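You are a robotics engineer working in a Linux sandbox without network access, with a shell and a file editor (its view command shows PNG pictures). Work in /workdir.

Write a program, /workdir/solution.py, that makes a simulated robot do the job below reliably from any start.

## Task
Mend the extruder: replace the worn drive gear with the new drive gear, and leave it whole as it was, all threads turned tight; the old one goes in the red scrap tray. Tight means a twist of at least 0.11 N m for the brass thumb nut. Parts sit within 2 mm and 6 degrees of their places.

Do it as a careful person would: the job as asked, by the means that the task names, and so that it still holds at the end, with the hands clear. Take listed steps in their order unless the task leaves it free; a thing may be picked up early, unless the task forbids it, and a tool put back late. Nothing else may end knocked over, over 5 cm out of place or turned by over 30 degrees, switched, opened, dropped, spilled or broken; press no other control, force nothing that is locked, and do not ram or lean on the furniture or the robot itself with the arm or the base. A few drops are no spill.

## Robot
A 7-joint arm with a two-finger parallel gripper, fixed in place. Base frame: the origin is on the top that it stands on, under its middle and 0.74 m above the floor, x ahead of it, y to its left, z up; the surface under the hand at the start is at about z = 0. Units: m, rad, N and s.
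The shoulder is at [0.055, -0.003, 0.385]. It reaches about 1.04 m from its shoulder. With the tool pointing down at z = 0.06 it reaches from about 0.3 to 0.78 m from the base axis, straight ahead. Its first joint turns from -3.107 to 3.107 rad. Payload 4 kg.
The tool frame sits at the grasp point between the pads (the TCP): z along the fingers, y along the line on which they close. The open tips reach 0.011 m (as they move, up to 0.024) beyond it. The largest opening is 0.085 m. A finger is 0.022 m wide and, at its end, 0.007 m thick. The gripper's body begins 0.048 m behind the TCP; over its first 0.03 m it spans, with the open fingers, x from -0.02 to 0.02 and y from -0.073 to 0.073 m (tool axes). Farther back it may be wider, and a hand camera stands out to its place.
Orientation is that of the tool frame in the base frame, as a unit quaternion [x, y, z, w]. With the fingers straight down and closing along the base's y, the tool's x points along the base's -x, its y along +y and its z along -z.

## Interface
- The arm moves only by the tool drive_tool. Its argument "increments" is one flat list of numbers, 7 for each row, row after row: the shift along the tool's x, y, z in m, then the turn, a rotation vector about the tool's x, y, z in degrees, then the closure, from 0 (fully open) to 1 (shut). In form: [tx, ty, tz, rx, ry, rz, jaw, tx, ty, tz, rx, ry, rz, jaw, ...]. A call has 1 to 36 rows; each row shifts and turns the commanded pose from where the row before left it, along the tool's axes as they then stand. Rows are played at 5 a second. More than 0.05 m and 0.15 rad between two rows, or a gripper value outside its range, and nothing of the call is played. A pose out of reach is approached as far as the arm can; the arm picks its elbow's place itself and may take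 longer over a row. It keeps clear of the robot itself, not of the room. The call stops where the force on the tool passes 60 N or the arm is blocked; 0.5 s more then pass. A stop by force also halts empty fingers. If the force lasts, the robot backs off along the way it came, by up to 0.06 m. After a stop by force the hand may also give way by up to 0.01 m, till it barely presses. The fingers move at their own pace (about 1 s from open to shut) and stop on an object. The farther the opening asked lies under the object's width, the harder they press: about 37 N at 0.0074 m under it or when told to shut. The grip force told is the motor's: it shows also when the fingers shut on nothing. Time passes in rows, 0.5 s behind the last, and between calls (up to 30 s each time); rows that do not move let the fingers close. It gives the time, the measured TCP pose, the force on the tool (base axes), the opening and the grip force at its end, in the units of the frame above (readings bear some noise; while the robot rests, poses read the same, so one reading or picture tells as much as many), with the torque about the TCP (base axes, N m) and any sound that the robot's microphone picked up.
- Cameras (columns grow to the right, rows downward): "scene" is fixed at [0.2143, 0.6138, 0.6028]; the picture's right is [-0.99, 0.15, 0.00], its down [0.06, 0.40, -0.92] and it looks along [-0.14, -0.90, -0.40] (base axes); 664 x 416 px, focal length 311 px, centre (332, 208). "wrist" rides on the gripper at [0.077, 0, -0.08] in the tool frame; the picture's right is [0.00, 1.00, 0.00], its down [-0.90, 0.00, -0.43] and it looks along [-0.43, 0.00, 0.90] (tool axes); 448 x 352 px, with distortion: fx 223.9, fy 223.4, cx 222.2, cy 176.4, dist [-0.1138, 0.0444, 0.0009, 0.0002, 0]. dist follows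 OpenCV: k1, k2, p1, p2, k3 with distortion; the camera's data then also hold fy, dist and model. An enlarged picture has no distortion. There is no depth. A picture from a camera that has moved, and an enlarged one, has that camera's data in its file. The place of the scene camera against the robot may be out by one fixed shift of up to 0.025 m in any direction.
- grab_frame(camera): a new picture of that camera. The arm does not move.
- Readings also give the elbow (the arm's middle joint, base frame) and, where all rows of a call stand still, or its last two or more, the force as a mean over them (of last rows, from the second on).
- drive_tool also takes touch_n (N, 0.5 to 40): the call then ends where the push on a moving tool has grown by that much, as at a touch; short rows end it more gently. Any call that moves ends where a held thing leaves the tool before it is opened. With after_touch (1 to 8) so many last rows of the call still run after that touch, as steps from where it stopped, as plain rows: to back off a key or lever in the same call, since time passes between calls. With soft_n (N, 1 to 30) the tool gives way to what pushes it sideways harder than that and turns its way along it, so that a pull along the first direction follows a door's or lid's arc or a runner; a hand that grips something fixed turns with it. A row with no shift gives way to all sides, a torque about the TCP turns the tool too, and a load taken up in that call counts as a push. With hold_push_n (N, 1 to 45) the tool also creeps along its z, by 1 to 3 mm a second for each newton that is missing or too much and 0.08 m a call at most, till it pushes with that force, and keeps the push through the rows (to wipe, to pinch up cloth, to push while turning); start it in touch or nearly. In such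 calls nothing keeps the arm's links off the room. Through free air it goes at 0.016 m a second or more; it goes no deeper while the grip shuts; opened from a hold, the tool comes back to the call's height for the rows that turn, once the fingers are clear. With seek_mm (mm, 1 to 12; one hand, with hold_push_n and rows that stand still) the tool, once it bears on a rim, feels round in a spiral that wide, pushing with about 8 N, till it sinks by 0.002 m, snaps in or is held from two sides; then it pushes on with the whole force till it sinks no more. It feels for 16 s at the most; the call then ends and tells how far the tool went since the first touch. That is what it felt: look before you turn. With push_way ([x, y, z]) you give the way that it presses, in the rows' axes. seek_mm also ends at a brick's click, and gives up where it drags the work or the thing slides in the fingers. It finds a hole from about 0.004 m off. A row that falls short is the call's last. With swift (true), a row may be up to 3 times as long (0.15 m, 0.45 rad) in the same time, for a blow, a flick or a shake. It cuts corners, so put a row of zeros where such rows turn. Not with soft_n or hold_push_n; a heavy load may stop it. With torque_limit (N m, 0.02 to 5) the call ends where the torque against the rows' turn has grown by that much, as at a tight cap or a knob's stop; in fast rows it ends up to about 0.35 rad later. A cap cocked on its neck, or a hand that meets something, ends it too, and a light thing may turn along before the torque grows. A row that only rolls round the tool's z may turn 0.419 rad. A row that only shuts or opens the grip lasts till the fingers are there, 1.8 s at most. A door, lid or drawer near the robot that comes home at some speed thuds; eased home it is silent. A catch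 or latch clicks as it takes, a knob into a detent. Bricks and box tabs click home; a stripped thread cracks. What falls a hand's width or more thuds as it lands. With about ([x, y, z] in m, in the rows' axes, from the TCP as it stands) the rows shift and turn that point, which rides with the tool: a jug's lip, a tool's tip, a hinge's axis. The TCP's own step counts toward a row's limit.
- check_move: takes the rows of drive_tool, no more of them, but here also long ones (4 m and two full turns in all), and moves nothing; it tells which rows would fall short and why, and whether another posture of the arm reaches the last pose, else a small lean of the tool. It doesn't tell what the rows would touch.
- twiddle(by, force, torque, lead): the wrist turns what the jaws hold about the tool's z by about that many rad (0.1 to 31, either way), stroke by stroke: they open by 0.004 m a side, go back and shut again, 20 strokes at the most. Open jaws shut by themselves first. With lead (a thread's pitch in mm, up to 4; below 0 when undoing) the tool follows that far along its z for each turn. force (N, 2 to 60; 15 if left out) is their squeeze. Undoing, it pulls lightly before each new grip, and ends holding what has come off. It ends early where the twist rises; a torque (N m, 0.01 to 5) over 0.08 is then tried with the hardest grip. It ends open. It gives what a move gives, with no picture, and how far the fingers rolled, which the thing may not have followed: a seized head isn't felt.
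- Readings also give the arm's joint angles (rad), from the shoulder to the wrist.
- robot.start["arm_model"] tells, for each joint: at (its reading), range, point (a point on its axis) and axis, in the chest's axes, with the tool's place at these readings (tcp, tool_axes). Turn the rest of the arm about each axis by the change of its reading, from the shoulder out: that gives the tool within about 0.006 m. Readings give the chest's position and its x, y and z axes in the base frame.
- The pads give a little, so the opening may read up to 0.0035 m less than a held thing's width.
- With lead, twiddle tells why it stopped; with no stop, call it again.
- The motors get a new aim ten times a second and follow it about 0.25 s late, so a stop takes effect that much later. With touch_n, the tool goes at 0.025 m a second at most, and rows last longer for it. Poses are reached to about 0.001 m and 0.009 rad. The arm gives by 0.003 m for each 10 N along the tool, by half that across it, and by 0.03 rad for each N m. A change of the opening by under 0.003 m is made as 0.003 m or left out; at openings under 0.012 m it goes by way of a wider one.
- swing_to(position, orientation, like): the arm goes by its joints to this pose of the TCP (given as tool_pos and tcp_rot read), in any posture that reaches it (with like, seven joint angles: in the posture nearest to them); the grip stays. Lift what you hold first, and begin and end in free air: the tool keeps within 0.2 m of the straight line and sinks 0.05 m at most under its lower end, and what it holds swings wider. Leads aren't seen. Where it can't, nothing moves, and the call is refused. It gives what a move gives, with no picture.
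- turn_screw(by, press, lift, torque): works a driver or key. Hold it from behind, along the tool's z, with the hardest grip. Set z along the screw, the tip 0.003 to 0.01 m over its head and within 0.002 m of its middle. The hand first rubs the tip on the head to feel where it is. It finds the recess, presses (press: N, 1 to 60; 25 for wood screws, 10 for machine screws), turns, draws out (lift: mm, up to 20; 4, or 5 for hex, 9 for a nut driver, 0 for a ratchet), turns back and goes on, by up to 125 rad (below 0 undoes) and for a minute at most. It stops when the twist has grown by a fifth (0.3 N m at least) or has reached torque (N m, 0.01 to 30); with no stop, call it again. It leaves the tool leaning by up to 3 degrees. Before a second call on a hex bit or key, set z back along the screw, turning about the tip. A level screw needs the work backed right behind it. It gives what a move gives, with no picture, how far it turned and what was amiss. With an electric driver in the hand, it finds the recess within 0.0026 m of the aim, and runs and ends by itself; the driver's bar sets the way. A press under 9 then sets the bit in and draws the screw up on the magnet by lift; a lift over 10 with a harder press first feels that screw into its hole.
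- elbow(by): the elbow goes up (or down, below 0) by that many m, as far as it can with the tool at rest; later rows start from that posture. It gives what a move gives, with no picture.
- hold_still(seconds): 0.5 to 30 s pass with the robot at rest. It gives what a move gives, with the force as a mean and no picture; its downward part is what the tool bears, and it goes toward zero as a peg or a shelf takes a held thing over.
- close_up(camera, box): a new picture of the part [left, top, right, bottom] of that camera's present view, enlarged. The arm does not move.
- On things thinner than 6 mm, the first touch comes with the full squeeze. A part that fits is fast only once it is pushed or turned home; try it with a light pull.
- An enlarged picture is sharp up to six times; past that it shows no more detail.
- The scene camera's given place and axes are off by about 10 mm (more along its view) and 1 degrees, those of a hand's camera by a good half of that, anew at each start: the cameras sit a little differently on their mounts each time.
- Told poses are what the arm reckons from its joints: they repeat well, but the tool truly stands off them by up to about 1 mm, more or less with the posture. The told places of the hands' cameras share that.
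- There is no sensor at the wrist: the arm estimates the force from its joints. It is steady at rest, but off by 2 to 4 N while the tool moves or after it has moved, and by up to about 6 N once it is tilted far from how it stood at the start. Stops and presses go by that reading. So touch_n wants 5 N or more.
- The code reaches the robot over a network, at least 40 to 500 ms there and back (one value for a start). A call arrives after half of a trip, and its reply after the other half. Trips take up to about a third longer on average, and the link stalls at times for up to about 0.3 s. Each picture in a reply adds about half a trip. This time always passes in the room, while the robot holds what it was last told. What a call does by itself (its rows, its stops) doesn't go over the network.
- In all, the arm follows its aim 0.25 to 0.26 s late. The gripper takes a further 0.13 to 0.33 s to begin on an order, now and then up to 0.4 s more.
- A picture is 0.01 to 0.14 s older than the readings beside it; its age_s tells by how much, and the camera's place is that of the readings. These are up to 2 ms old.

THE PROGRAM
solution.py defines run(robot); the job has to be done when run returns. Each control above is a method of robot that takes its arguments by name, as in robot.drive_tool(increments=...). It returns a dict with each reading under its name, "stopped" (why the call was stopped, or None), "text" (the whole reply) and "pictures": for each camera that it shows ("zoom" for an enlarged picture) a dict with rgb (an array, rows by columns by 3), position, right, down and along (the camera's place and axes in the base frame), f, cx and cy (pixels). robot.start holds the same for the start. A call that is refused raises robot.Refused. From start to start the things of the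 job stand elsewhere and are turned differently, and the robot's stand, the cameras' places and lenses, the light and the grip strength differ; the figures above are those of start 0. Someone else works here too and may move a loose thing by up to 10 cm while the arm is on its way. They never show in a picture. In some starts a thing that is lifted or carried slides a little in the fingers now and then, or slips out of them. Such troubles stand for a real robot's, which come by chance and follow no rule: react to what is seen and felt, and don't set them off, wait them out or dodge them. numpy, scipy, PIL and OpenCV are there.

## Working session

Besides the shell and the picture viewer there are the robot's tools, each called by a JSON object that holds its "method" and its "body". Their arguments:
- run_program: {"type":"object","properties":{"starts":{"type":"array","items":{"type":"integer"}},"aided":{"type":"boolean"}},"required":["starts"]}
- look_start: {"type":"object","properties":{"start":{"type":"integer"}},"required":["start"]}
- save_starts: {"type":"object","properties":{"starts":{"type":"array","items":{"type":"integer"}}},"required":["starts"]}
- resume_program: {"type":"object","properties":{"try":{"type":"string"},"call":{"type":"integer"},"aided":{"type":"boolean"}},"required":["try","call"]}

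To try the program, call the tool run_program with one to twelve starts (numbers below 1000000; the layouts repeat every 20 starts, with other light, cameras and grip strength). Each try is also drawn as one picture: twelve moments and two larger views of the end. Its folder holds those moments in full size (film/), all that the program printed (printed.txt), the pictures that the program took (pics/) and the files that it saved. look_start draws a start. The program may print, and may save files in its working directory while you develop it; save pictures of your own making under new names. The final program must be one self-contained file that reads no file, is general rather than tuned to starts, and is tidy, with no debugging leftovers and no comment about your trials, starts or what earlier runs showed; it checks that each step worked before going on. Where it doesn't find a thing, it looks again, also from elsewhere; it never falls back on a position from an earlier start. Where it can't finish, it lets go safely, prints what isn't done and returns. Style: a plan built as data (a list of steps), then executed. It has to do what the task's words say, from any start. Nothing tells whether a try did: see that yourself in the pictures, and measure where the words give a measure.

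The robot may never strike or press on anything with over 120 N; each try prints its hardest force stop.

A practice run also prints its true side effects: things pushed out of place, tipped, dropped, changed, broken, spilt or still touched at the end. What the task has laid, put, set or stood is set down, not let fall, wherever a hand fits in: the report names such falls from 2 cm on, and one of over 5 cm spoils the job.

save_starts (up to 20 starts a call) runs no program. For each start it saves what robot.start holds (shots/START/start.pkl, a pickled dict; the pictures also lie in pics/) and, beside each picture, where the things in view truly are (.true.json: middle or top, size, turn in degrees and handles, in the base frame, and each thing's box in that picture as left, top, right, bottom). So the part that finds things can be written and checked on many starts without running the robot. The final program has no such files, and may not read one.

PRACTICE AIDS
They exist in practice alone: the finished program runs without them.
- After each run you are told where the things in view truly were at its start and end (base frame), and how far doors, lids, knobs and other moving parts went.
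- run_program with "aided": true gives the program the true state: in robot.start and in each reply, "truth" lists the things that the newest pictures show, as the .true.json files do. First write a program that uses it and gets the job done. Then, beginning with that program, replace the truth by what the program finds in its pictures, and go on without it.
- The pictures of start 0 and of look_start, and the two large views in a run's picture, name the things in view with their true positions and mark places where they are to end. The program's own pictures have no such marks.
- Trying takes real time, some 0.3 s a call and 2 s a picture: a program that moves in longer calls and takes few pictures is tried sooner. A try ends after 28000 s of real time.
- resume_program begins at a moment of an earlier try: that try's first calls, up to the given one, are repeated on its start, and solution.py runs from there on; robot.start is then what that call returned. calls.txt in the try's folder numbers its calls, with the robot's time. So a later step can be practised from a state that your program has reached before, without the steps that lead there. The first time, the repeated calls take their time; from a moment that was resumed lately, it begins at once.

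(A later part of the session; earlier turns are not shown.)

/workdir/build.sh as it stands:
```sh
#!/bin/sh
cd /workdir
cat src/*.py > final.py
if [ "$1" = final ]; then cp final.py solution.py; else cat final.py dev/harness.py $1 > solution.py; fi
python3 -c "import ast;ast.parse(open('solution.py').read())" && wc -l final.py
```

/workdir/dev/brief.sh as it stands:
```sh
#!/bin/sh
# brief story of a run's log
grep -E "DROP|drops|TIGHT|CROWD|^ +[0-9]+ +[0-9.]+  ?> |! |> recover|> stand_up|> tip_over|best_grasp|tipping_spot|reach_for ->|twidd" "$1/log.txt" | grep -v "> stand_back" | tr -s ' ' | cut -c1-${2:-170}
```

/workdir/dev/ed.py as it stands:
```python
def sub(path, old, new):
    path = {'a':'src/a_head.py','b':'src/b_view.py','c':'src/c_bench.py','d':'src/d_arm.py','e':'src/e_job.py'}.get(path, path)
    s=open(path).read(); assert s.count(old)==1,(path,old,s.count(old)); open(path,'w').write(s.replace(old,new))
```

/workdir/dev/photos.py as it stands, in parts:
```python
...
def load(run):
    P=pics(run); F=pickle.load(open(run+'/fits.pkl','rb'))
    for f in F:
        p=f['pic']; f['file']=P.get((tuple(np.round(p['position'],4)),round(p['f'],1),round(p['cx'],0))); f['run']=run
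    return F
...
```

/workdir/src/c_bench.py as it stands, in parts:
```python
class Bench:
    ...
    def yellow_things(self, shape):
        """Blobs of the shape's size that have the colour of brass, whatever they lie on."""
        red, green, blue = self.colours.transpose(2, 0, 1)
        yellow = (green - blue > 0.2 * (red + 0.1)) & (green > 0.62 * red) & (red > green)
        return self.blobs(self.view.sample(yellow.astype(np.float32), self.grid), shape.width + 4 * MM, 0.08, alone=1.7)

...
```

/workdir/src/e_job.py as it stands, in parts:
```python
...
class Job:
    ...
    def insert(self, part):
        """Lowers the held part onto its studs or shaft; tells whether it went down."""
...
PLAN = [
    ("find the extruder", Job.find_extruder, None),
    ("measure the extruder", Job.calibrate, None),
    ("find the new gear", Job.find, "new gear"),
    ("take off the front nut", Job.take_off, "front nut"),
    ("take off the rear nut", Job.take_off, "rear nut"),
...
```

```bash
cd /workdir && PYTHONPATH=$PYTHONPATH:dev python3 - <<'E'
from ed import sub
sub('e','bench.yellow_things(shape)[:5] if','bench.yellow_things(shape) if')
sub('e','''        """Where the part might stand: at its last place, where the map has changed, or where something like it lies."""''',
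'''        """Where the part might be: at its last place, where the map has changed, or where something like it lies."""''')
import pickle,numpy as np,glob
for d in sorted(glob.glob('shots/*/start.pkl'),key=lambda p:int(p.split('/')[1])):
    n=int(d.split('/')[1])
    if n>40:
        p=np.array(pickle.load(open(d,'rb'))['tool_pos']); print(n,'az %.2f r %.2f z %.2f'%(np.arctan2(p[1],p[0]-.055),np.hypot(p[0]-.055,p[1]),p[2]),end=' | ')
E
awk 'length>120 {print FILENAME": "FNR": "length}' src/*.py
cat > dev/resume100.py <<'E'
def _lost(job):
    p = job.parts['front nut']; p.place = 'astray'; p.tight_z = 0.0931; p.lost_yaw = job.yaw
PLAN.insert(3, ('lost', _lost, None))
del PLAN[5:]
E
./build.sh dev/resume100.py
```

```text
43 az 0.30 r 0.49 z 0.33 | 44 az 1.01 r 0.44 z 0.28 | 47 az 1.05 r 0.42 z 0.37 | 50 az 0.78 r 0.51 z 0.32 | 53 az -0.08 r 0.50 z 0.29 | 54 az 0.74 r 0.46 z 0.34 | 58 az 0.33 r 0.49 z 0.35 | 63 az 0.28 r 0.40 z 0.35 | 64 az 1.43 r 0.45 z 0.31 | 67 az 0.93 r 0.41 z 0.29 | 70 az 0.76 r 0.47 z 0.38 | 73 az 0.43 r 0.38 z 0.33 | 74 az -0.20 r 0.42 z 0.35 | 78 az 0.56 r 0.50 z 0.38 | 83 az 0.50 r 0.48 z 0.35 | 84 az 0.39 r 0.40 z 0.33 | 87 az 0.20 r 0.49 z 0.34 | 90 az 0.14 r 0.40 z 0.38 | 93 az 1.41 r 0.45 z 0.33 | 98 az 0.72 r 0.50 z 0.30 | 103 az 1.50 r 0.43 z 0.34 | 1369 final.py
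```

{"method": "resume_program", "body": {"try": "022_start100", "call": 72, "aided": true}}

```text
start 100: the program ran to its end; ended at 318 s after 139 calls; force stops 0; side effects: none; picture: runs/027_start100/film.png
truly, at the start (base frame, m): new drive gear middle [0.348, -0.345, 0.007], turned 75.0 degrees; extruder heat sink middle [0.282, -0.43, 0.069], turned 90.0 degrees; extruder fan middle [0.282, -0.43, 0.079], turned 90.0 degrees; brass thumb nut middle [0.297, -0.446, 0.089], turned 90.0 degrees; brass thumb nut middle [0.266, -0.415, 0.089], turned 90.0 degrees; red scrap tray top [0.392, -0.57, 0.004], turned 90.0 degrees; leaflet middle [0.105, -0.35, 0.133], turned 91.0 degrees; red scrap tray middle [0.392, -0.57, 0.01], turned 90.0 degrees
truly, at the end (base frame, m): new drive gear middle [0.348, -0.345, 0.007], turned 75.0 degrees; extruder heat sink middle [0.282, -0.43, 0.069], turned 90.0 degrees; extruder fan middle [0.282, -0.43, 0.079], turned 90.0 degrees; brass thumb nut middle [0.372, -0.428, 0.005], turned 26.0 degrees; brass thumb nut middle [0.266, -0.415, 0.089], turned 90.0 degrees; red scrap tray top [0.392, -0.57, 0.004], turned 90.0 degrees; red scrap tray middle [0.392, -0.57, 0.01], turned 90.0 degrees; leaflet middle [0.105, -0.35, 0.133], turned 91.0 degrees; nozzle case middle [0.377, -0.725, 0.025], turned 90.0 degrees; nozzle wire case middle [0.442, -0.75, 0.031], turned 90.0 degrees
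The extruder is mended.
```

```bash
cd /workdir && dev/brief.sh runs/027_start100 150; grep -E "suspects|look_at|now " runs/027_start100/log.txt | tail -32 | tr -s ' ' | cut -c1-200; cat > dev/short.py <<'E'
del PLAN[3:]
E
./build.sh dev/short.py
```

```text
 0 0.0 > find_extruder()
 13 166.3 > calibrate()
 29 184.5 > find(new gear)
 33 188.6 > recover(front nut)
 70 223.6 = best_grasp(front nut, ., ()) -> (4.035,0) 
 78 238.6 = reach_for -> True 
 92 257.6 > stand_up(front nut)
 103 263.2 = best_grasp(front nut, ., ()) -> (3.143,0) 
 111 276.1 = reach_for -> True 
 118 282.7 = tipping_spot(front nut, .) -> ([ 0.1 -90. 0. ],3.316) 
 124 292.8 > tip_over(NUT_ON_EDGE, [ 0.1 -90. 0. ], 3.316, 0.009, 0.0045)
 138 315.0 > take_off(front nut)
 138 315.0 > withdraw()
 45 201.6 = suspects(front nut, .) -> ([ 6.4 84.2 0. ],[-240. 48.5 0. ]) 
 47 201.6 = look_at(front nut, [ 6.4 84.2 0. ], 0.0126, (NUT,NUT_ON_EDGE)) -> False 
 49 201.6 = look_at(front nut, [-240. 48.5 0. ], 0.0126, (NUT,NUT_ON_EDGE)) -> False 
 52 207.8 = suspects(front nut, .) -> ([76.6 55.8 0. ],[-124.5 79.3 0. ]) 
 54 207.8 = look_at(front nut, [76.6 55.8 0. ], 0.0126, (NUT,NUT_ON_EDGE)) -> False 
 56 207.8 = look_at(front nut, [-124.5 79.3 0. ], 0.0126, (NUT,NUT_ON_EDGE)) -> False 
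 59 213.8 = suspects(front nut, .) -> ([32.9 61.5 0. ]) 
 61 213.8 = look_at(front nut, [32.9 61.5 0. ], 0.0126, (NUT,NUT_ON_EDGE)) -> False 
 65 223.6 = suspects(front nut, .) -> ([25.5 55.9 0. ],[-237.5 47.8 0. ]) 
 67 223.6 = look_at(front nut, [25.5 55.9 0. ], 0.0126, (NUT,NUT_ON_EDGE)) -> False 
 69 223.6 = look_at(front nut, [-237.5 47.8 0. ], 0.0126, (NUT,NUT_ON_EDGE)) -> True 
 69 223.6 now NUT_ON_EDGE <[-234.7 44.3 18. ] 51.2 s0.87> true nut [-237.4 47. 22. ] yaw -39 tilt 90
 72 229.0 = look_at(front nut, [-234.7 44.3 0. ], 0.012, (NUT_ON_EDGE)) -> True 
 72 229.0 now NUT_ON_EDGE <[-237.1 45.5 18. ] 52.2 s0.77> true nut [-237.4 47. 22. ] yaw -39 tilt 90
 74 233.9 = look_at(front nut, [-237.1 45.5 -0. ], 0.005, (NUT_ON_EDGE)) -> True 
 74 233.9 now NUT_ON_EDGE <[-237.1 45.8 18. ] 50.9 s0.71> true nut [-237.4 47. 22. ] yaw -39 tilt 90
 78 238.6 = look_at(front nut, [-237.1 45.8 0. ], 0.003, (NUT_ON_EDGE)) -> True 
 78 238.6 now NUT_ON_EDGE <[-237.4 45.6 18. ] 50.5 s0.65> true nut [-237.4 47. 22. ] yaw -39 tilt 90
 95 260.2 = suspects(front nut, .) -> ([ -17.9 -108. 0. ],[ -16.6 -110.3 0. ],[ 235.4 -137.7 0. ],[ -14.7 -110.3 0. ],[ -14.7 -112.3 0. ],[46.2 72.9 0. ]) 
 97 260.2 = look_at(front nut, [ -17.9 -108. 0. ], 0.0126, (NUT,NUT_ON_EDGE)) -> True 
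 97 260.2 now NUT_ON_EDGE <[ -16.8 -111.2 18. ] 0.0 s0.83> true nut [ -17.2 -110.8 20. ] yaw -90 tilt 90
 100 263.2 = suspects(front nut, .) -> ([ -16.8 -111.2 0. ],[ -14.7 -110.3 0. ],[ -14.7 -112.3 0. ],[46.2 72.9 0. ]) 
 102 263.2 = look_at(front nut, [ -16.8 -111.2 0. ], 0.0126, (NUT,NUT_ON_EDGE)) -> True 
 102 263.2 now NUT_ON_EDGE <[ -16.8 -111. 18. ] 0.1 s0.82> true nut [ -17.2 -110.8 20. ] yaw -90 tilt 90
 105 266.6 = look_at(front nut, [ -16.8 -111. 0. ], 0.012, (NUT_ON_EDGE)) -> True 
 105 266.6 now NUT_ON_EDGE <[ -17. -111.2 18. ] 0.4 s0.74> true nut [ -17.2 -110.8 20. ] yaw -90 tilt 90
 107 271.5 = look_at(front nut, [ -17. -111.2 0. ], 0.005, (NUT_ON_EDGE)) -> True 
 107 271.5 now NUT_ON_EDGE <[ -16.7 -110.6 18. ] 0.6 s0.64> true nut [ -17.2 -110.8 20. ] yaw -90 tilt 90
 111 276.1 = look_at(front nut, [ -16.7 -110.6 0. ], 0.003, (NUT_ON_EDGE)) -> False 
 136 315.0 = suspects(front nut, .) -> ([ 0.1 -90. 0. ],[ 3. -90.6 0. ],[ 233.5 -135.7 0. ],[ 3. -90.6 0. ],[ 1.1 -92.6 0. ],[48.2 74.8 0. ]) 
 138 315.0 = look_at(front nut, [ 0.1 -90. 0. ], 0.0126, (NUT,NUT_ON_EDGE)) -> True 
 138 315.0 now NUT <[ 2.3 -89.9 9. ] 10.8 s1.26> true nut [ 1.7 -89.8 9. ] yaw -64 tilt 180
1369 final.py
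```

{"method": "run_program", "body": {"starts": [103,64,93,13,9,19,74,53], "aided": true}}

```text
start 103: the program ran to its end; ended at 42 s after 33 calls; force stops 0; side effects: none; picture: runs/028_start103/film.png
truly, at the start (base frame, m): new drive gear middle [0.388, 0.372, 0.007], turned -170.0 degrees; extruder heat sink middle [0.43, 0.282, 0.069], turned -180.0 degrees; extruder fan middle [0.43, 0.282, 0.079], turned -180.0 degrees; brass thumb nut middle [0.446, 0.298, 0.089], turned -180.0 degrees; brass thumb nut middle [0.414, 0.266, 0.089], turned -180.0 degrees; red scrap tray top [0.57, 0.392, 0.004], turned 180.0 degrees; orange t-shirt middle [-0.158, 0.247, 0.026], its own corners (two of the hem, then the upper outer ends) [[-0.181, 0.302, 0.006], [-0.134, 0.277, 0.002], [-0.192, 0.238, 0.001], [-0.012, 0.249, 0.007]], the middle of its top edge [-0.12, 0.208, 0.002], 20% lying open
truly, at the end (base frame, m): new drive gear middle [0.388, 0.372, 0.007], turned -170.0 degrees; extruder heat sink middle [0.43, 0.282, 0.069], turned -180.0 degrees; extruder fan middle [0.43, 0.282, 0.079], turned -180.0 degrees; brass thumb nut middle [0.446, 0.298, 0.089], turned -180.0 degrees; brass thumb nut middle [0.414, 0.266, 0.089], turned -180.0 degrees; red scrap tray top [0.57, 0.392, 0.004], turned 180.0 degrees; red scrap tray middle [0.57, 0.392, 0.01], turned 180.0 degrees; leaflet middle [0.386, 0.056, 0.133], turned 172.0 degrees; nozzle case middle [0.725, 0.377, 0.025], turned 180.0 degrees; nozzle wire case middle [0.75, 0.442, 0.031], turned 180.0 degrees
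The extruder is mended.

start 64: the program ran to its end; ended at 36 s after 33 calls; force stops 0; side effects: none; picture: runs/028_start64/film.png
truly, at the start (base frame, m): new drive gear middle [0.353, 0.392, 0.007], turned 168.0 degrees; extruder heat sink middle [0.43, 0.282, 0.069], turned -180.0 degrees; extruder fan middle [0.43, 0.282, 0.079], turned -180.0 degrees; brass thumb nut middle [0.446, 0.298, 0.089], turned -180.0 degrees; brass thumb nut middle [0.414, 0.266, 0.089], turned -180.0 degrees; red scrap tray top [0.57, 0.392, 0.004], turned 180.0 degrees; orange t-shirt middle [-0.158, 0.247, 0.026], its own corners (two of the hem, then the upper outer ends) [[-0.181, 0.302, 0.006], [-0.134, 0.277, 0.002], [-0.192, 0.238, 0.001], [-0.012, 0.249, 0.007]], the middle of its top edge [-0.12, 0.208, 0.002], 20% lying open
truly, at the end (base frame, m): new drive gear middle [0.353, 0.392, 0.007], turned 168.0 degrees; extruder heat sink middle [0.43, 0.282, 0.069], turned -180.0 degrees; extruder fan middle [0.43, 0.282, 0.079], turned -180.0 degrees; brass thumb nut middle [0.446, 0.298, 0.089], turned -180.0 degrees; brass thumb nut middle [0.414, 0.266, 0.089], turned -180.0 degrees; red scrap tray top [0.57, 0.392, 0.004], turned 180.0 degrees; red scrap tray middle [0.57, 0.392, 0.01], turned 180.0 degrees; nozzle case middle [0.725, 0.377, 0.025], turned 180.0 degrees; leaflet middle [0.418, 0.014, 0.133], turned 169.0 degrees
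The extruder is mended.

start 93: the program ran to its end; ended at 40 s after 31 calls; force stops 0; side effects: none; picture: runs/028_start93/film.png
truly, at the start (base frame, m): new drive gear middle [0.419, 0.347, 0.007], turned -160.0 degrees; extruder heat sink middle [0.43, 0.282, 0.069], turned -180.0 degrees; extruder fan middle [0.43, 0.282, 0.079], turned -180.0 degrees; brass thumb nut middle [0.446, 0.298, 0.089], turned -180.0 degrees; brass thumb nut middle [0.414, 0.266, 0.089], turned -180.0 degrees; red scrap tray top [0.57, 0.392, 0.004], turned 180.0 degrees
truly, at the end (base frame, m): new drive gear middle [0.419, 0.347, 0.007], turned -160.0 degrees; extruder heat sink middle [0.43, 0.282, 0.069], turned -180.0 degrees; extruder fan middle [0.43, 0.282, 0.079], turned -180.0 degrees; brass thumb nut middle [0.446, 0.298, 0.089], turned -180.0 degrees; brass thumb nut middle [0.414, 0.266, 0.089], turned -180.0 degrees; red scrap tray top [0.57, 0.392, 0.004], turned 180.0 degrees; red scrap tray middle [0.57, 0.392, 0.01], turned 180.0 degrees; leaflet middle [0.364, 0.073, 0.133], turned -167.0 degrees
The extruder is mended.

start 13: the program ran to its end; ended at 34 s after 31 calls; force stops 0; side effects: none; picture: runs/028_start13/film.png
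truly, at the start (base frame, m): new drive gear middle [0.419, 0.347, 0.007], turned -160.0 degrees; extruder heat sink middle [0.43, 0.282, 0.069], turned -180.0 degrees; extruder fan middle [0.43, 0.282, 0.079], turned -180.0 degrees; brass thumb nut middle [0.446, 0.298, 0.089], turned -180.0 degrees; brass thumb nut middle [0.414, 0.266, 0.089], turned -180.0 degrees; red scrap tray top [0.57, 0.392, 0.004], turned 180.0 degrees
truly, at the end (base frame, m): new drive gear middle [0.419, 0.347, 0.007], turned -160.0 degrees; extruder heat sink middle [0.43, 0.282, 0.069], turned -180.0 degrees; extruder fan middle [0.43, 0.282, 0.079], turned -180.0 degrees; brass thumb nut middle [0.446, 0.298, 0.089], turned -180.0 degrees; brass thumb nut middle [0.414, 0.266, 0.089], turned -180.0 degrees; red scrap tray top [0.57, 0.392, 0.004], turned 180.0 degrees; red scrap tray middle [0.57, 0.392, 0.01], turned 180.0 degrees; leaflet middle [0.364, 0.073, 0.133], turned -167.0 degrees; nozzle case middle [0.725, 0.377, 0.025], turned 180.0 degrees; nozzle wire case middle [0.75, 0.442, 0.031], turned 180.0 degrees
The extruder is mended.

start 9: the program ran to its end; ended at 39 s after 31 calls; force stops 0; side effects: none; picture: runs/028_start9/film.png
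truly, at the start (base frame, m): new drive gear middle [0.261, 0.24, 0.007], turned -156.0 degrees; extruder heat sink middle [0.317, 0.15, 0.069], turned -135.0 degrees; extruder fan middle [0.317, 0.15, 0.079], turned -135.0 degrees; brass thumb nut middle [0.317, 0.172, 0.089], turned -135.0 degrees; brass thumb nut middle [0.317, 0.128, 0.089], turned -135.0 degrees; red scrap tray top [0.338, 0.327, 0.004], turned -135.0 degrees; red scrap tray middle [0.338, 0.327, 0.01], turned -135.0 degrees; nozzle wire case middle [0.43, 0.489, 0.031], turned -135.0 degrees
truly, at the end (base frame, m): new drive gear middle [0.261, 0.24, 0.007], turned -156.0 degrees; extruder heat sink middle [0.317, 0.15, 0.069], turned -135.0 degrees; extruder fan middle [0.317, 0.15, 0.079], turned -135.0 degrees; brass thumb nut middle [0.317, 0.172, 0.089], turned -135.0 degrees; brass thumb nut middle [0.317, 0.128, 0.089], turned -135.0 degrees; red scrap tray top [0.338, 0.327, 0.004], turned -135.0 degrees; red scrap tray middle [0.338, 0.327, 0.01], turned -135.0 degrees; leaflet middle [0.382, -0.032, 0.133], turned -128.0 degrees; nozzle case middle [0.458, 0.426, 0.025], turned -135.0 degrees; nozzle wire case middle [0.43, 0.489, 0.031], turned -135.0 degrees
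The extruder is mended.

start 19: the program ran to its end; ended at 39 s after 35 calls; force stops 0; side effects: none; picture: runs/028_start19/film.png
truly, at the start (base frame, m): new drive gear middle [0.444, -0.434, 0.007], turned 78.0 degrees; extruder heat sink middle [0.282, -0.43, 0.069], turned 90.0 degrees; extruder fan middle [0.282, -0.43, 0.079], turned 90.0 degrees; brass thumb nut middle [0.297, -0.446, 0.089], turned 90.0 degrees; brass thumb nut middle [0.266, -0.415, 0.089], turned 90.0 degrees; red scrap tray top [0.392, -0.57, 0.004], turned 90.0 degrees; leaflet middle [0.086, -0.367, 0.133], turned 99.0 degrees; red scrap tray middle [0.392, -0.57, 0.01], turned 90.0 degrees; nozzle case middle [0.377, -0.725, 0.025], turned 90.0 degrees
truly, at the end (base frame, m): new drive gear middle [0.444, -0.434, 0.007], turned 78.0 degrees; extruder heat sink middle [0.282, -0.43, 0.069], turned 90.0 degrees; extruder fan middle [0.282, -0.43, 0.079], turned 90.0 degrees; brass thumb nut middle [0.297, -0.446, 0.089], turned 90.0 degrees; brass thumb nut middle [0.266, -0.415, 0.089], turned 90.0 degrees; red scrap tray top [0.392, -0.57, 0.004], turned 90.0 degrees; red scrap tray middle [0.392, -0.57, 0.01], turned 90.0 degrees; leaflet middle [0.086, -0.367, 0.133], turned 99.0 degrees; nozzle case middle [0.377, -0.725, 0.025], turned 90.0 degrees; nozzle wire case middle [0.442, -0.75, 0.031], turned 90.0 degrees
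The extruder is mended.

start 74: the program ran to its end; ended at 37 s after 30 calls; force stops 0; side effects: none; picture: runs/028_start74/film.png
truly, at the start (base frame, m): new drive gear middle [0.322, 0.358, 0.007], turned 147.0 degrees; extruder heat sink middle [0.43, 0.282, 0.069], turned -180.0 degrees; extruder fan middle [0.43, 0.282, 0.079], turned -180.0 degrees; brass thumb nut middle [0.446, 0.298, 0.089], turned -180.0 degrees; brass thumb nut middle [0.414, 0.266, 0.089], turned -180.0 degrees; red scrap tray top [0.57, 0.392, 0.004], turned 180.0 degrees; leaflet middle [0.384, 0.062, 0.133], turned 160.0 degrees
truly, at the end (base frame, m): new drive gear middle [0.322, 0.358, 0.007], turned 147.0 degrees; extruder heat sink middle [0.43, 0.282, 0.069], turned -180.0 degrees; extruder fan middle [0.43, 0.282, 0.079], turned -180.0 degrees; brass thumb nut middle [0.446, 0.298, 0.089], turned -180.0 degrees; brass thumb nut middle [0.414, 0.266, 0.089], turned -180.0 degrees; red scrap tray top [0.57, 0.392, 0.004], turned 180.0 degrees; red scrap tray middle [0.57, 0.392, 0.01], turned 180.0 degrees; leaflet middle [0.384, 0.062, 0.133], turned 160.0 degrees; nozzle case middle [0.725, 0.377, 0.025], turned 180.0 degrees; nozzle wire case middle [0.75, 0.442, 0.031], turned 180.0 degrees
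The extruder is mended.

start 53: the program ran to its end; ended at 35 s after 31 calls; force stops 0; side effects: none; picture: runs/028_start53/film.png
truly, at the start (base frame, m): new drive gear middle [0.419, 0.347, 0.007], turned -160.0 degrees; extruder heat sink middle [0.43, 0.282, 0.069], turned -180.0 degrees; extruder fan middle [0.43, 0.282, 0.079], turned -180.0 degrees; brass thumb nut middle [0.446, 0.298, 0.089], turned -180.0 degrees; brass thumb nut middle [0.414, 0.266, 0.089], turned -180.0 degrees; leaflet middle [0.364, 0.073, 0.133], turned -167.0 degrees
truly, at the end (base frame, m): new drive gear middle [0.419, 0.347, 0.007], turned -160.0 degrees; extruder heat sink middle [0.43, 0.282, 0.069], turned -180.0 degrees; extruder fan middle [0.43, 0.282, 0.079], turned -180.0 degrees; brass thumb nut middle [0.446, 0.298, 0.089], turned -180.0 degrees; brass thumb nut middle [0.414, 0.266, 0.089], turned -180.0 degrees; red scrap tray top [0.57, 0.392, 0.004], turned 180.0 degrees; red scrap tray middle [0.57, 0.392, 0.01], turned 180.0 degrees; leaflet middle [0.364, 0.073, 0.133], turned -167.0 degrees
The extruder is mended.
```

```bash
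cd /workdir && ./build.sh final && cp -r src src_028 && md5sum solution.py && tail -20 solution.py
```

```text
1369 final.py
cfbc5b6453e5fb8214a4d58122a8d77c  solution.py
    ("tighten the rear nut", Job.tighten, "rear nut"),
    ("tighten the front nut", Job.tighten, "front nut"),
    ("inspect the extruder", Job.inspect, None),
]


def run(robot):
    job = Job(robot)
    for number, (_, step, name) in enumerate(PLAN):
        try:
            job.carry_out(step, name)
        except (Unfinished, robot.Refused) as trouble:
            print(f"Stopped: {trouble}. Not done: {'; '.join(title for title, _, _ in PLAN[number:])}.")
            break
    else:
        print("The extruder is mended.")
    try:
        job.withdraw()
    except (Unfinished, Slipped, robot.Refused) as trouble:
        print(f"The hand could not be taken clear: {trouble}.")
```

{"method": "run_program", "body": {"starts": [210,211,212,213,214,215,216,217,218,219,220,223]}}

```text
start 210: the program ran to its end; ended at 901 s after 349 calls; force stops 0; side effects: none; picture: runs/029_start210/film.png
truly, at the start (base frame, m): new drive gear middle [0.448, 0.384, 0.007], turned 173.0 degrees; extruder heat sink middle [0.43, 0.282, 0.069], turned -180.0 degrees; extruder fan middle [0.43, 0.282, 0.079], turned -180.0 degrees; brass thumb nut middle [0.446, 0.298, 0.089], turned -180.0 degrees; brass thumb nut middle [0.414, 0.266, 0.089], turned -180.0 degrees; red scrap tray top [0.57, 0.392, 0.004], turned 180.0 degrees
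truly, at the end (base frame, m): extruder heat sink middle [0.43, 0.282, 0.069], turned -180.0 degrees; extruder fan middle [0.429, 0.282, 0.08], turned 180.0 degrees; brass thumb nut middle [0.446, 0.298, 0.089], turned -51.0 degrees; brass thumb nut middle [0.414, 0.266, 0.089], turned -34.0 degrees; worn drive gear middle [0.571, 0.392, 0.011], turned 180.0 degrees; red scrap tray top [0.57, 0.392, 0.004], turned 180.0 degrees; red scrap tray middle [0.57, 0.392, 0.01], turned 180.0 degrees; leaflet middle [0.41, 0.083, 0.133], turned -173.0 degrees; nozzle case middle [0.725, 0.377, 0.025], turned 180.0 degrees; nozzle wire case middle [0.75, 0.442, 0.031], turned 180.0 degrees
The extruder is mended.

start 211: the program ran to its end; ended at 796 s after 389 calls; force stops 0; side effects: none; picture: runs/029_start211/film.png
truly, at the start (base frame, m): new drive gear middle [0.275, 0.201, 0.007], turned -154.0 degrees; extruder heat sink middle [0.317, 0.15, 0.069], turned -135.0 degrees; extruder fan middle [0.317, 0.15, 0.079], turned -135.0 degrees; brass thumb nut middle [0.317, 0.172, 0.089], turned -135.0 degrees; brass thumb nut middle [0.317, 0.128, 0.089], turned -135.0 degrees; red scrap tray top [0.338, 0.327, 0.004], turned -135.0 degrees; leaflet middle [0.409, -0.057, 0.133], turned -115.0 degrees
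truly, at the end (base frame, m): extruder heat sink middle [0.317, 0.149, 0.069], turned -135.0 degrees; extruder fan middle [0.316, 0.15, 0.08], turned -135.0 degrees; brass thumb nut middle [0.317, 0.172, 0.089], turned 8.0 degrees; brass thumb nut middle [0.317, 0.128, 0.089], turned 43.0 degrees; worn drive gear middle [0.339, 0.328, 0.011], turned -135.0 degrees; red scrap tray top [0.338, 0.327, 0.004], turned -135.0 degrees; red scrap tray middle [0.338, 0.327, 0.01], turned -135.0 degrees; leaflet middle [0.409, -0.057, 0.133], turned -115.0 degrees; nozzle case middle [0.458, 0.426, 0.025], turned -135.0 degrees; nozzle wire case middle [0.43, 0.489, 0.031], turned -135.0 degrees
The extruder is mended.

start 212: the program ran to its end; ended at 798 s after 367 calls; force stops 0; side effects: none; picture: runs/029_start212/film.png
truly, at the start (base frame, m): extruder heat sink middle [0.282, -0.43, 0.069], turned 90.0 degrees; extruder fan middle [0.282, -0.43, 0.079], turned 90.0 degrees; red scrap tray top [0.392, -0.57, 0.004], turned 90.0 degrees; red scrap tray middle [0.392, -0.57, 0.01], turned 90.0 degrees
truly, at the end (base frame, m): extruder heat sink middle [0.282, -0.43, 0.069], turned 90.0 degrees; extruder fan middle [0.282, -0.43, 0.08], turned 90.0 degrees; brass thumb nut middle [0.297, -0.446, 0.089], turned -124.0 degrees; brass thumb nut middle [0.266, -0.415, 0.089], turned -148.0 degrees; worn drive gear middle [0.392, -0.571, 0.011], turned 90.0 degrees; red scrap tray top [0.392, -0.571, 0.004], turned 90.0 degrees; red scrap tray middle [0.392, -0.571, 0.01], turned 90.0 degrees; nozzle case middle [0.377, -0.725, 0.025], turned 90.0 degrees; nozzle wire case middle [0.442, -0.75, 0.031], turned 90.0 degrees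; leaflet middle [-0.009, -0.408, 0.133], turned 71.0 degrees
The extruder is mended.

start 213: the program ran to its end; ended at 849 s after 351 calls; force stops 0; side effects: none; picture: runs/029_start213/film.png
truly, at the start (base frame, m): new drive gear middle [0.419, 0.347, 0.007], turned -160.0 degrees; extruder heat sink middle [0.43, 0.282, 0.069], turned -180.0 degrees; extruder fan middle [0.43, 0.282, 0.079], turned -180.0 degrees; brass thumb nut middle [0.446, 0.298, 0.089], turned -180.0 degrees; brass thumb nut middle [0.414, 0.266, 0.089], turned -180.0 degrees; red scrap tray top [0.57, 0.392, 0.004], turned 180.0 degrees; leaflet middle [0.364, 0.073, 0.133], turned -167.0 degrees
truly, at the end (base frame, m): extruder heat sink middle [0.431, 0.282, 0.069], turned 180.0 degrees; extruder fan middle [0.43, 0.282, 0.08], turned 180.0 degrees; brass thumb nut middle [0.446, 0.298, 0.089], turned -31.0 degrees; brass thumb nut middle [0.414, 0.266, 0.089], turned -36.0 degrees; worn drive gear middle [0.573, 0.392, 0.011], turned 180.0 degrees; red scrap tray top [0.57, 0.392, 0.004], turned 180.0 degrees; red scrap tray middle [0.57, 0.392, 0.01], turned 180.0 degrees; leaflet middle [0.364, 0.073, 0.133], turned -167.0 degrees; nozzle case middle [0.725, 0.377, 0.025], turned 180.0 degrees; nozzle wire case middle [0.75, 0.442, 0.031], turned 180.0 degrees
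The extruder is mended.

start 214: the program ran to its end; ended at 825 s after 422 calls; force stops 0; side effects: none; picture: runs/029_start214/film.png
truly, at the start (base frame, m): new drive gear middle [0.322, 0.358, 0.007], turned 147.0 degrees; extruder heat sink middle [0.43, 0.282, 0.069], turned -180.0 degrees; extruder fan middle [0.43, 0.282, 0.079], turned -180.0 degrees; brass thumb nut middle [0.446, 0.298, 0.089], turned -180.0 degrees; brass thumb nut middle [0.414, 0.266, 0.089], turned -180.0 degrees; red scrap tray top [0.57, 0.392, 0.004], turned 180.0 degrees; leaflet middle [0.384, 0.062, 0.133], turned 160.0 degrees; red scrap tray middle [0.57, 0.392, 0.01], turned 180.0 degrees; nozzle case middle [0.725, 0.377, 0.025], turned 180.0 degrees
truly, at the end (base frame, m): extruder heat sink middle [0.43, 0.283, 0.069], turned 180.0 degrees; extruder fan middle [0.43, 0.282, 0.08], turned 180.0 degrees; brass thumb nut middle [0.446, 0.298, 0.089], turned -30.0 degrees; brass thumb nut middle [0.414, 0.266, 0.089], turned -43.0 degrees; worn drive gear middle [0.572, 0.392, 0.011], turned 180.0 degrees; red scrap tray top [0.57, 0.392, 0.004], turned -180.0 degrees; red scrap tray middle [0.57, 0.392, 0.01], turned -180.0 degrees; leaflet middle [0.384, 0.062, 0.133], turned 160.0 degrees; nozzle case middle [0.725, 0.377, 0.025], turned 180.0 degrees; nozzle wire case middle [0.75, 0.442, 0.031], turned 180.0 degrees
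The extruder is mended.

start 215: the program ran to its end; ended at 833 s after 361 calls; force stops 0; side effects: none; picture: runs/029_start215/film.png
truly, at the start (base frame, m): new drive gear middle [0.376, -0.425, 0.007], turned 111.0 degrees; extruder heat sink middle [0.282, -0.43, 0.069], turned 90.0 degrees; extruder fan middle [0.282, -0.43, 0.079], turned 90.0 degrees; brass thumb nut middle [0.297, -0.446, 0.089], turned 90.0 degrees; brass thumb nut middle [0.266, -0.415, 0.089], turned 90.0 degrees; red scrap tray top [0.392, -0.57, 0.004], turned 90.0 degrees; leaflet middle [0.078, -0.392, 0.133], turned 89.0 degrees
truly, at the end (base frame, m): extruder heat sink middle [0.282, -0.43, 0.069], turned 89.0 degrees; extruder fan middle [0.282, -0.43, 0.08], turned 90.0 degrees; brass thumb nut middle [0.297, -0.446, 0.089], turned -131.0 degrees; brass thumb nut middle [0.266, -0.415, 0.089], turned -136.0 degrees; worn drive gear middle [0.392, -0.571, 0.011], turned 90.0 degrees; red scrap tray top [0.392, -0.57, 0.004], turned 90.0 degrees; red scrap tray middle [0.392, -0.57, 0.01], turned 90.0 degrees; leaflet middle [0.078, -0.392, 0.133], turned 89.0 degrees
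The extruder is mended.

start 216: the program ran to its end; ended at 780 s after 350 calls; force stops 0; side effects: none; picture: runs/029_start216/film.png
truly, at the start (base frame, m): new drive gear middle [0.24, 0.221, 0.007], turned -105.0 degrees; extruder heat sink middle [0.317, 0.15, 0.069], turned -135.0 degrees; extruder fan middle [0.317, 0.15, 0.079], turned -135.0 degrees; brass thumb nut middle [0.317, 0.172, 0.089], turned -135.0 degrees; brass thumb nut middle [0.317, 0.128, 0.089], turned -135.0 degrees; red scrap tray top [0.338, 0.327, 0.004], turned -135.0 degrees; red scrap tray middle [0.338, 0.327, 0.01], turned -135.0 degrees; nozzle case middle [0.458, 0.426, 0.025], turned -135.0 degrees; nozzle wire case middle [0.43, 0.489, 0.031], turned -135.0 degrees; bed spray bottle middle [0.508, 0.532, 0.05], turned -135.0 degrees
truly, at the end (base frame, m): extruder heat sink middle [0.317, 0.15, 0.069], turned -135.0 degrees; extruder fan middle [0.316, 0.15, 0.08], turned -135.0 degrees; brass thumb nut middle [0.317, 0.172, 0.089], turned 13.0 degrees; brass thumb nut middle [0.317, 0.128, 0.089], turned -12.0 degrees; worn drive gear middle [0.339, 0.329, 0.011], turned -135.0 degrees; red scrap tray top [0.338, 0.327, 0.004], turned -135.0 degrees; red scrap tray middle [0.338, 0.327, 0.01], turned -135.0 degrees; nozzle case middle [0.458, 0.426, 0.025], turned -135.0 degrees; leaflet middle [0.403, -0.105, 0.133], turned -116.0 degrees; nozzle wire case middle [0.43, 0.489, 0.031], turned -135.0 degrees
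The extruder is mended.

start 217: the program ran to its end; ended at 162 s after 69 calls; force stops 0; side effects: none; picture: runs/029_start217/film.png
truly, at the start (base frame, m): new drive gear middle [0.443, -0.453, 0.007], turned 64.0 degrees; extruder heat sink middle [0.282, -0.43, 0.069], turned 90.0 degrees; extruder fan middle [0.282, -0.43, 0.079], turned 90.0 degrees; brass thumb nut middle [0.297, -0.446, 0.089], turned 90.0 degrees; brass thumb nut middle [0.266, -0.415, 0.089], turned 90.0 degrees; red scrap tray top [0.392, -0.57, 0.004], turned 90.0 degrees; red scrap tray middle [0.392, -0.57, 0.01], turned 90.0 degrees; leaflet middle [0.0, -0.367, 0.133], turned 110.0 degrees; nozzle case middle [0.377, -0.725, 0.025], turned 90.0 degrees; nozzle wire case middle [0.442, -0.75, 0.031], turned 90.0 degrees
truly, at the end (base frame, m): new drive gear middle [0.443, -0.453, 0.007], turned 64.0 degrees; extruder heat sink middle [0.282, -0.43, 0.069], turned 90.0 degrees; extruder fan middle [0.282, -0.43, 0.079], turned 90.0 degrees; brass thumb nut middle [0.382, -0.404, 0.009], turned -66.0 degrees; brass thumb nut middle [0.266, -0.415, 0.089], turned 90.0 degrees; red scrap tray top [0.392, -0.57, 0.004], turned 90.0 degrees; red scrap tray middle [0.392, -0.57, 0.01], turned 90.0 degrees; nozzle case middle [0.377, -0.725, 0.025], turned 90.0 degrees; nozzle wire case middle [0.442, -0.75, 0.031], turned 90.0 degrees; leaflet middle [0.0, -0.367, 0.133], turned 110.0 degrees
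Stopped: the arm was stopped (stopped in row 3: the held thing left the tool; the commanded pose is now the measured one). Not done: take off the front nut; take off the rear nut; take off the fan; take off the heat sink; put the worn gear in the scrap tray; put on the new gear; put on the heat sink; put on the fan; screw on the rear nut; screw on the front nut; tighten the rear nut; tighten the front nut; inspect the extruder.

start 218: the program ran to its end; ended at 1106 s after 525 calls; force stops 0; side effects: none; picture: runs/029_start218/film.png
truly, at the start (base frame, m): extruder heat sink middle [0.43, 0.282, 0.069], turned -180.0 degrees; extruder fan middle [0.43, 0.282, 0.079], turned -180.0 degrees; brass thumb nut middle [0.446, 0.298, 0.089], turned -180.0 degrees; brass thumb nut middle [0.414, 0.266, 0.089], turned -180.0 degrees; red scrap tray top [0.57, 0.392, 0.004], turned 180.0 degrees; leaflet middle [0.396, -0.035, 0.133], turned 176.0 degrees
truly, at the end (base frame, m): extruder heat sink middle [0.431, 0.282, 0.069], turned 180.0 degrees; extruder fan middle [0.43, 0.282, 0.08], turned -90.0 degrees; brass thumb nut middle [0.446, 0.298, 0.089], turned -58.0 degrees; brass thumb nut middle [0.414, 0.266, 0.089], turned -37.0 degrees; worn drive gear middle [0.571, 0.393, 0.011], turned -180.0 degrees; red scrap tray top [0.57, 0.392, 0.004], turned -180.0 degrees; red scrap tray middle [0.57, 0.392, 0.01], turned -180.0 degrees; nozzle case middle [0.725, 0.377, 0.025], turned 180.0 degrees; nozzle wire case middle [0.75, 0.442, 0.031], turned 180.0 degrees; leaflet middle [0.396, -0.035, 0.133], turned 176.0 degrees
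The extruder is mended.

start 219: the program ran to its end; ended at 906 s after 407 calls; force stops 0; side effects: none; picture: runs/029_start219/film.png
truly, at the start (base frame, m): new drive gear middle [0.444, -0.434, 0.007], turned 78.0 degrees; extruder heat sink middle [0.282, -0.43, 0.069], turned 90.0 degrees; extruder fan middle [0.282, -0.43, 0.079], turned 90.0 degrees; brass thumb nut middle [0.297, -0.446, 0.089], turned 90.0 degrees; brass thumb nut middle [0.266, -0.415, 0.089], turned 90.0 degrees; red scrap tray top [0.392, -0.57, 0.004], turned 90.0 degrees; leaflet middle [0.086, -0.367, 0.133], turned 99.0 degrees
truly, at the end (base frame, m): extruder heat sink middle [0.281, -0.43, 0.069], turned 90.0 degrees; extruder fan middle [0.282, -0.431, 0.08], turned 90.0 degrees; brass thumb nut middle [0.297, -0.446, 0.089], turned -180.0 degrees; brass thumb nut middle [0.266, -0.415, 0.089], turned -120.0 degrees; worn drive gear middle [0.392, -0.573, 0.011], turned 90.0 degrees; red scrap tray top [0.392, -0.571, 0.004], turned 90.0 degrees; red scrap tray middle [0.392, -0.571, 0.01], turned 90.0 degrees; leaflet middle [0.086, -0.367, 0.133], turned 99.0 degrees; nozzle case middle [0.377, -0.725, 0.025], turned 90.0 degrees; nozzle wire case middle [0.442, -0.75, 0.031], turned 90.0 degrees
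The extruder is mended.

start 220: the program ran to its end; ended at 798 s after 355 calls; force stops 0; side effects: none; picture: runs/029_start220/film.png
truly, at the start (base frame, m): new drive gear middle [0.348, -0.345, 0.007], turned 75.0 degrees; extruder heat sink middle [0.282, -0.43, 0.069], turned 90.0 degrees; extruder fan middle [0.282, -0.43, 0.079], turned 90.0 degrees; brass thumb nut middle [0.297, -0.446, 0.089], turned 90.0 degrees; brass thumb nut middle [0.266, -0.415, 0.089], turned 90.0 degrees; red scrap tray top [0.392, -0.57, 0.004], turned 90.0 degrees
truly, at the end (base frame, m): extruder heat sink middle [0.282, -0.43, 0.069], turned 90.0 degrees; extruder fan middle [0.282, -0.43, 0.08], turned 90.0 degrees; brass thumb nut middle [0.297, -0.446, 0.089], turned -124.0 degrees; brass thumb nut middle [0.266, -0.415, 0.089], turned -140.0 degrees; worn drive gear middle [0.392, -0.572, 0.011], turned 90.0 degrees; red scrap tray top [0.392, -0.57, 0.004], turned 90.0 degrees; red scrap tray middle [0.392, -0.57, 0.01], turned 90.0 degrees; leaflet middle [0.105, -0.35, 0.133], turned 91.0 degrees
The extruder is mended.

start 223: the program ran to its end; ended at 807 s after 355 calls; force stops 0; side effects: none; picture: runs/029_start223/film.png
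truly, at the start (base frame, m): new drive gear middle [0.388, 0.372, 0.007], turned -170.0 degrees; extruder heat sink middle [0.43, 0.282, 0.069], turned -180.0 degrees; extruder fan middle [0.43, 0.282, 0.079], turned -180.0 degrees; brass thumb nut middle [0.446, 0.298, 0.089], turned -180.0 degrees; brass thumb nut middle [0.414, 0.266, 0.089], turned -180.0 degrees; red scrap tray top [0.57, 0.392, 0.004], turned 180.0 degrees; leaflet middle [0.386, 0.056, 0.133], turned 172.0 degrees; red scrap tray middle [0.57, 0.392, 0.01], turned 180.0 degrees
truly, at the end (base frame, m): extruder heat sink middle [0.43, 0.282, 0.069], turned 180.0 degrees; extruder fan middle [0.43, 0.282, 0.08], turned 180.0 degrees; brass thumb nut middle [0.446, 0.298, 0.089], turned -34.0 degrees; brass thumb nut middle [0.414, 0.266, 0.089], turned -19.0 degrees; worn drive gear middle [0.57, 0.392, 0.011], turned -180.0 degrees; red scrap tray top [0.57, 0.392, 0.004], turned -180.0 degrees; red scrap tray middle [0.57, 0.392, 0.01], turned -180.0 degrees; leaflet middle [0.386, 0.056, 0.133], turned 172.0 degrees; nozzle case middle [0.725, 0.377, 0.025], turned 180.0 degrees; nozzle wire case middle [0.75, 0.442, 0.031], turned 180.0 degrees
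The extruder is mended.
```

```bash
cd /workdir && tail -16 runs/029_start217/calls.txt; ls runs/029_start217/pics | tail -8 | paste -s -d' '; for f in $(ls runs/029_start217/pics/*.json | tail -3); do echo $f; cut -c1-120 $f; echo; done; grep -h -A2 "left the tool" runs/019*/log.txt runs/02[01]*/log.txt | tr -s ' ' | cut -c1-150 | head -40
```

```text
54 144.4 s drive_tool
55 144.6 s close_up
56 145.7 s drive_tool
57 147.4 s drive_tool
58 147.6 s close_up
59 149.2 s drive_tool
60 150.3 s drive_tool
61 151.2 s drive_tool
62 152.7 s drive_tool
63 152.9 s grab_frame
64 154.2 s drive_tool
65 156.2 s drive_tool
66 157.7 s drive_tool
67 158.7 s drive_tool
68 160.0 s drive_tool
69 162.0 s drive_tool
053_zoom.json 053_zoom.png 071_zoom.json 071_zoom.png 074_zoom.json 074_zoom.png 080_wrist.json 080_wrist.png
runs/029_start217/pics/071_zoom.json
{"position": [0.2705, -0.5173, 0.19], "right": [-0.9376, 0.3478, -0.004], "down": [0.3125, 0.8472, 0.4296], "along": [0.

runs/029_start217/pics/074_zoom.json
{"position": [0.2704, -0.5168, 0.1942], "right": [-0.9376, 0.3478, -0.0044], "down": [0.3123, 0.8473, 0.4296], "along": 

runs/029_start217/pics/080_wrist.json
{"position": [0.3899, -0.4583, 0.2195], "right": [-1.0, 0.0085, 0.0014], "down": [0.0083, 0.9028, 0.4299], "along": [0.0

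 200 381.4 ~drive 6 p=[ 24.7 -166.9 99.4] y=271.1 F=[1.6, 0.0, -0.1] Tz=0.02 w=0.0 g=31.6 j3=0.01 ['stopped in row 4: the held thing left the tool; th
 201 382.7 ~drive 4 p=[ 24.7 -167. 99.4] y=271.1 F=[1.4, -0.2, -0.2] Tz=0.0 w=0.0 g=31.8 j3=0.00 
 201 382.7 ! insert Slipped()
--
 106 271.0 ~drive 7 p=[108. -60.5 139.9] y=225.0 F=[-0.7, -0.6, -1.1] Tz=-0.15 w=25.2 g=1.2 j3=-0.00 ['heard: thud', 'stopped in row 7: the held thing
 107 272.4 ~drive 4 p=[108. -60.4 139.6] y=224.9 F=[-0.7, -0.6, -1.1] Tz=-0.16 w=0.0 g=29.8 j3=-0.00 
 107 272.4 ! park Slipped()
--
 351 634.3 ~drive 5 p=[ -3.1 -54.5 139.3] y=191.9 F=[-1.7, 2.2, -0.9] Tz=0.11 w=0.0 g=29.2 j3=0.16 ['heard: thud', 'stops so far: 1, the hardest at 60
 352 635.6 ~drive 4 p=[ -3. -54.5 139.3] y=191.9 F=[-1.6, 1.5, -1.3] Tz=0.11 w=0.0 g=29.5 j3=0.16 ['stops so far: 1, the hardest at 60 N']
 352 635.6 ! insert Slipped()
--
 106 274.6 ~drive 7 p=[-106.6 -21.1 140.1] y=224.9 F=[-1.7, 1.1, -1.4] Tz=-0.17 w=25.2 g=0.8 j3=-0.42 ['heard: thud', 'stopped in row 7: the held thin
 107 276.0 ~drive 4 p=[-106.5 -21.3 139.9] y=224.9 F=[-1.6, 0.9, -1.5] Tz=-0.19 w=0.0 g=37.1 j3=-0.42 
 107 276.0 ! park Slipped()
--
 123 299.4 ~drive 10 p=[ 65.5 -59.6 139.9] y=313.8 F=[-0.8, -0.1, -0.1] Tz=0.14 w=4.3 g=1.2 j3=-0.42 ['heard: thud', 'stopped in row 10: the held thin
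 124 300.8 ~drive 4 p=[ 65.4 -59.5 139.9] y=313.8 F=[-0.6, 0.0, 0.1] Tz=0.15 w=0.0 g=35.0 j3=-0.42 
 124 300.8 ! park Slipped()
--
 201 399.7 ~drive 4 p=[ 2.2 -91.4 217.5] y=214.7 F=[-1.1, 0.6, 0.2] Tz=0.15 w=0.0 g=34.1 j3=0.05 ['heard: thud', 'stopped in row 4: the held thing lef
 202 401.1 ~drive 4 p=[ 2. -91.5 217.4] y=214.6 F=[-1.7, 0.5, -0.2] Tz=0.12 w=0.0 g=34.5 j3=0.06 
 202 401.1 ! stand_back Slipped()
--
 104 275.8 ~drive 17 p=[ 33.1 -82.7 139.9] y=304.9 F=[0.0, 0.9, 0.3] Tz=0.06 w=26.4 g=1.2 j3=-0.37 ['heard: thud', 'stopped in row 17: the held thing 
 105 277.1 ~drive 4 p=[ 33.1 -82.7 140. ] y=304.9 F=[-0.1, 1.1, 0.4] Tz=0.06 w=0.0 g=31.0 j3=-0.37 
 105 277.1 ! park Slipped()
--
 279 498.4 ~drive 2 p=[-22.9 -78.2 34.7] y=280.4 F=[-0.9, 0.9, 1.6] Tz=0.14 w=0.0 g=28.6 j3=-0.18 ['stopped in row 1: the held thing left the tool; th
 280 500.2 ~drive 2 p=[-23.2 -78.6 34.6] y=280.4 F=[-0.4, 1.3, 0.8] Tz=0.13 w=52.0 g=0.0 j3=-0.18 
 280 500.2 = take(heat sink, <[-21.9 -75.9 11. ] 100.7 s1.17>) -> False 
--
 251 469.8 ~drive 6 p=[ 36.7 -69.8 105.9] y=290.3 F=[-0.1, -1.6, 0.2] Tz=-0.15 w=5.9 g=1.2 j3=-0.14 ['stopped in row 5: the held thing left the tool; 
 252 471.2 ~drive 4 p=[ 36.8 -69.7 105.8] y=290.3 F=[-0.5, -1.7, -0.3] Tz=-0.16 w=0.0 g=33.9 j3=-0.15 
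 252 471.2 ! insert Slipped()
--
 225 458.6 ~drive 6 p=[ -3.5 -161.9 138.6] y=209.8 F=[-1.1, 0.6, 0.3] Tz=-0.02 w=0.0 g=30.4 j3=0.14 ['stopped in row 6: the held thing left the tool; 
 226 460.1 ~drive 4 p=[ -3.5 -162.1 138.3] y=209.8 F=[-1.3, 0.5, 0.4] Tz=-0.01 w=0.0 g=31.0 j3=0.14 
 226 460.1 ! insert Slipped()
--
```

View /workdir/runs/029_start217/film.png

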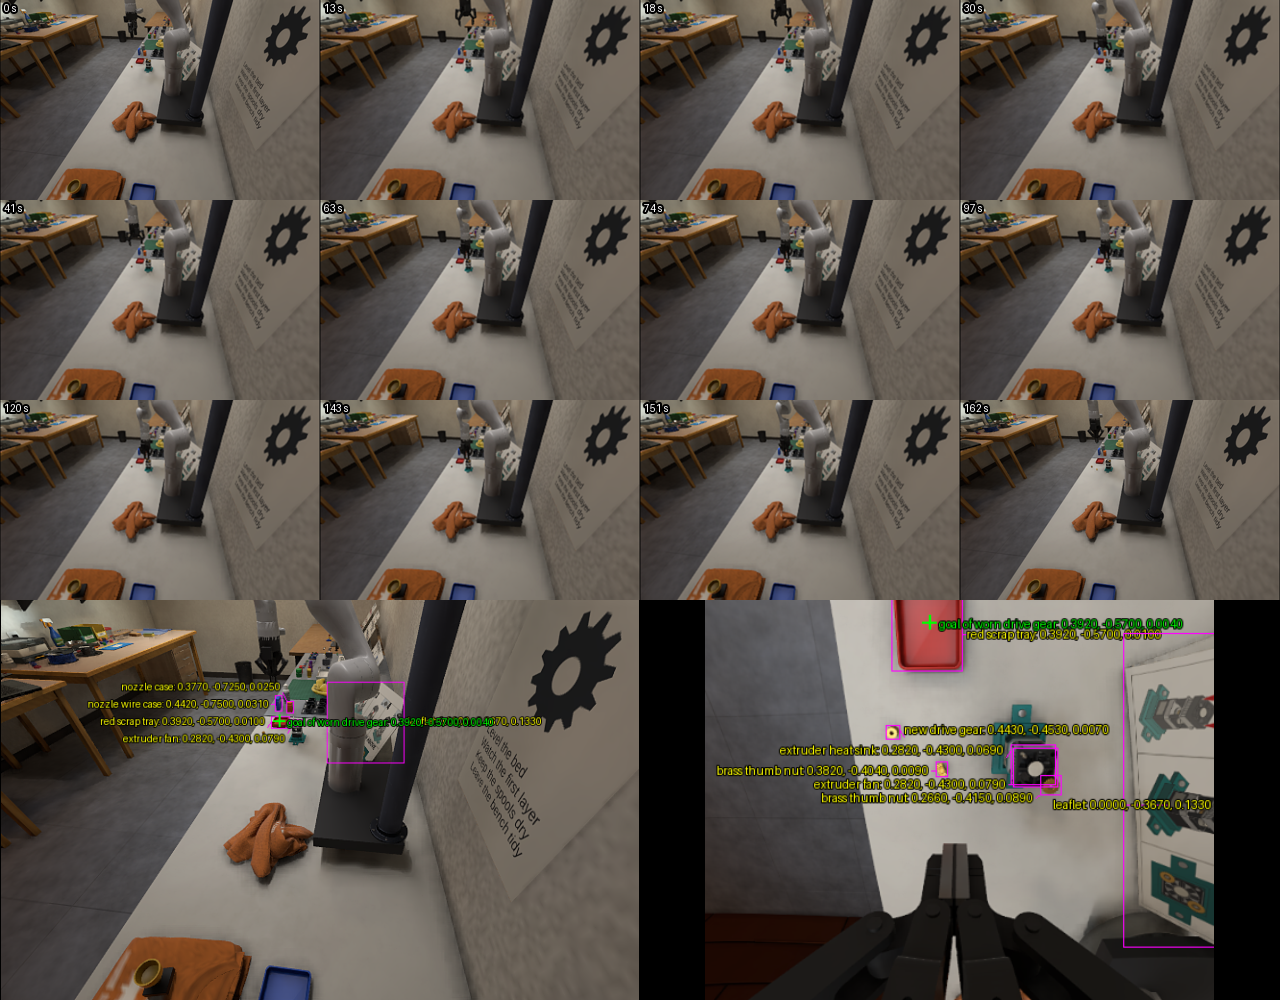

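```bash
cd /workdir && cat > solution.py <<'E'
def run(robot):
    s = robot.start
    print(s["time_s"], s["tool_pos"], s["gripper_width"], s["gripper_force"], s["stopped"], "thud" in s["text"])
E
```

```text
(no output)
```

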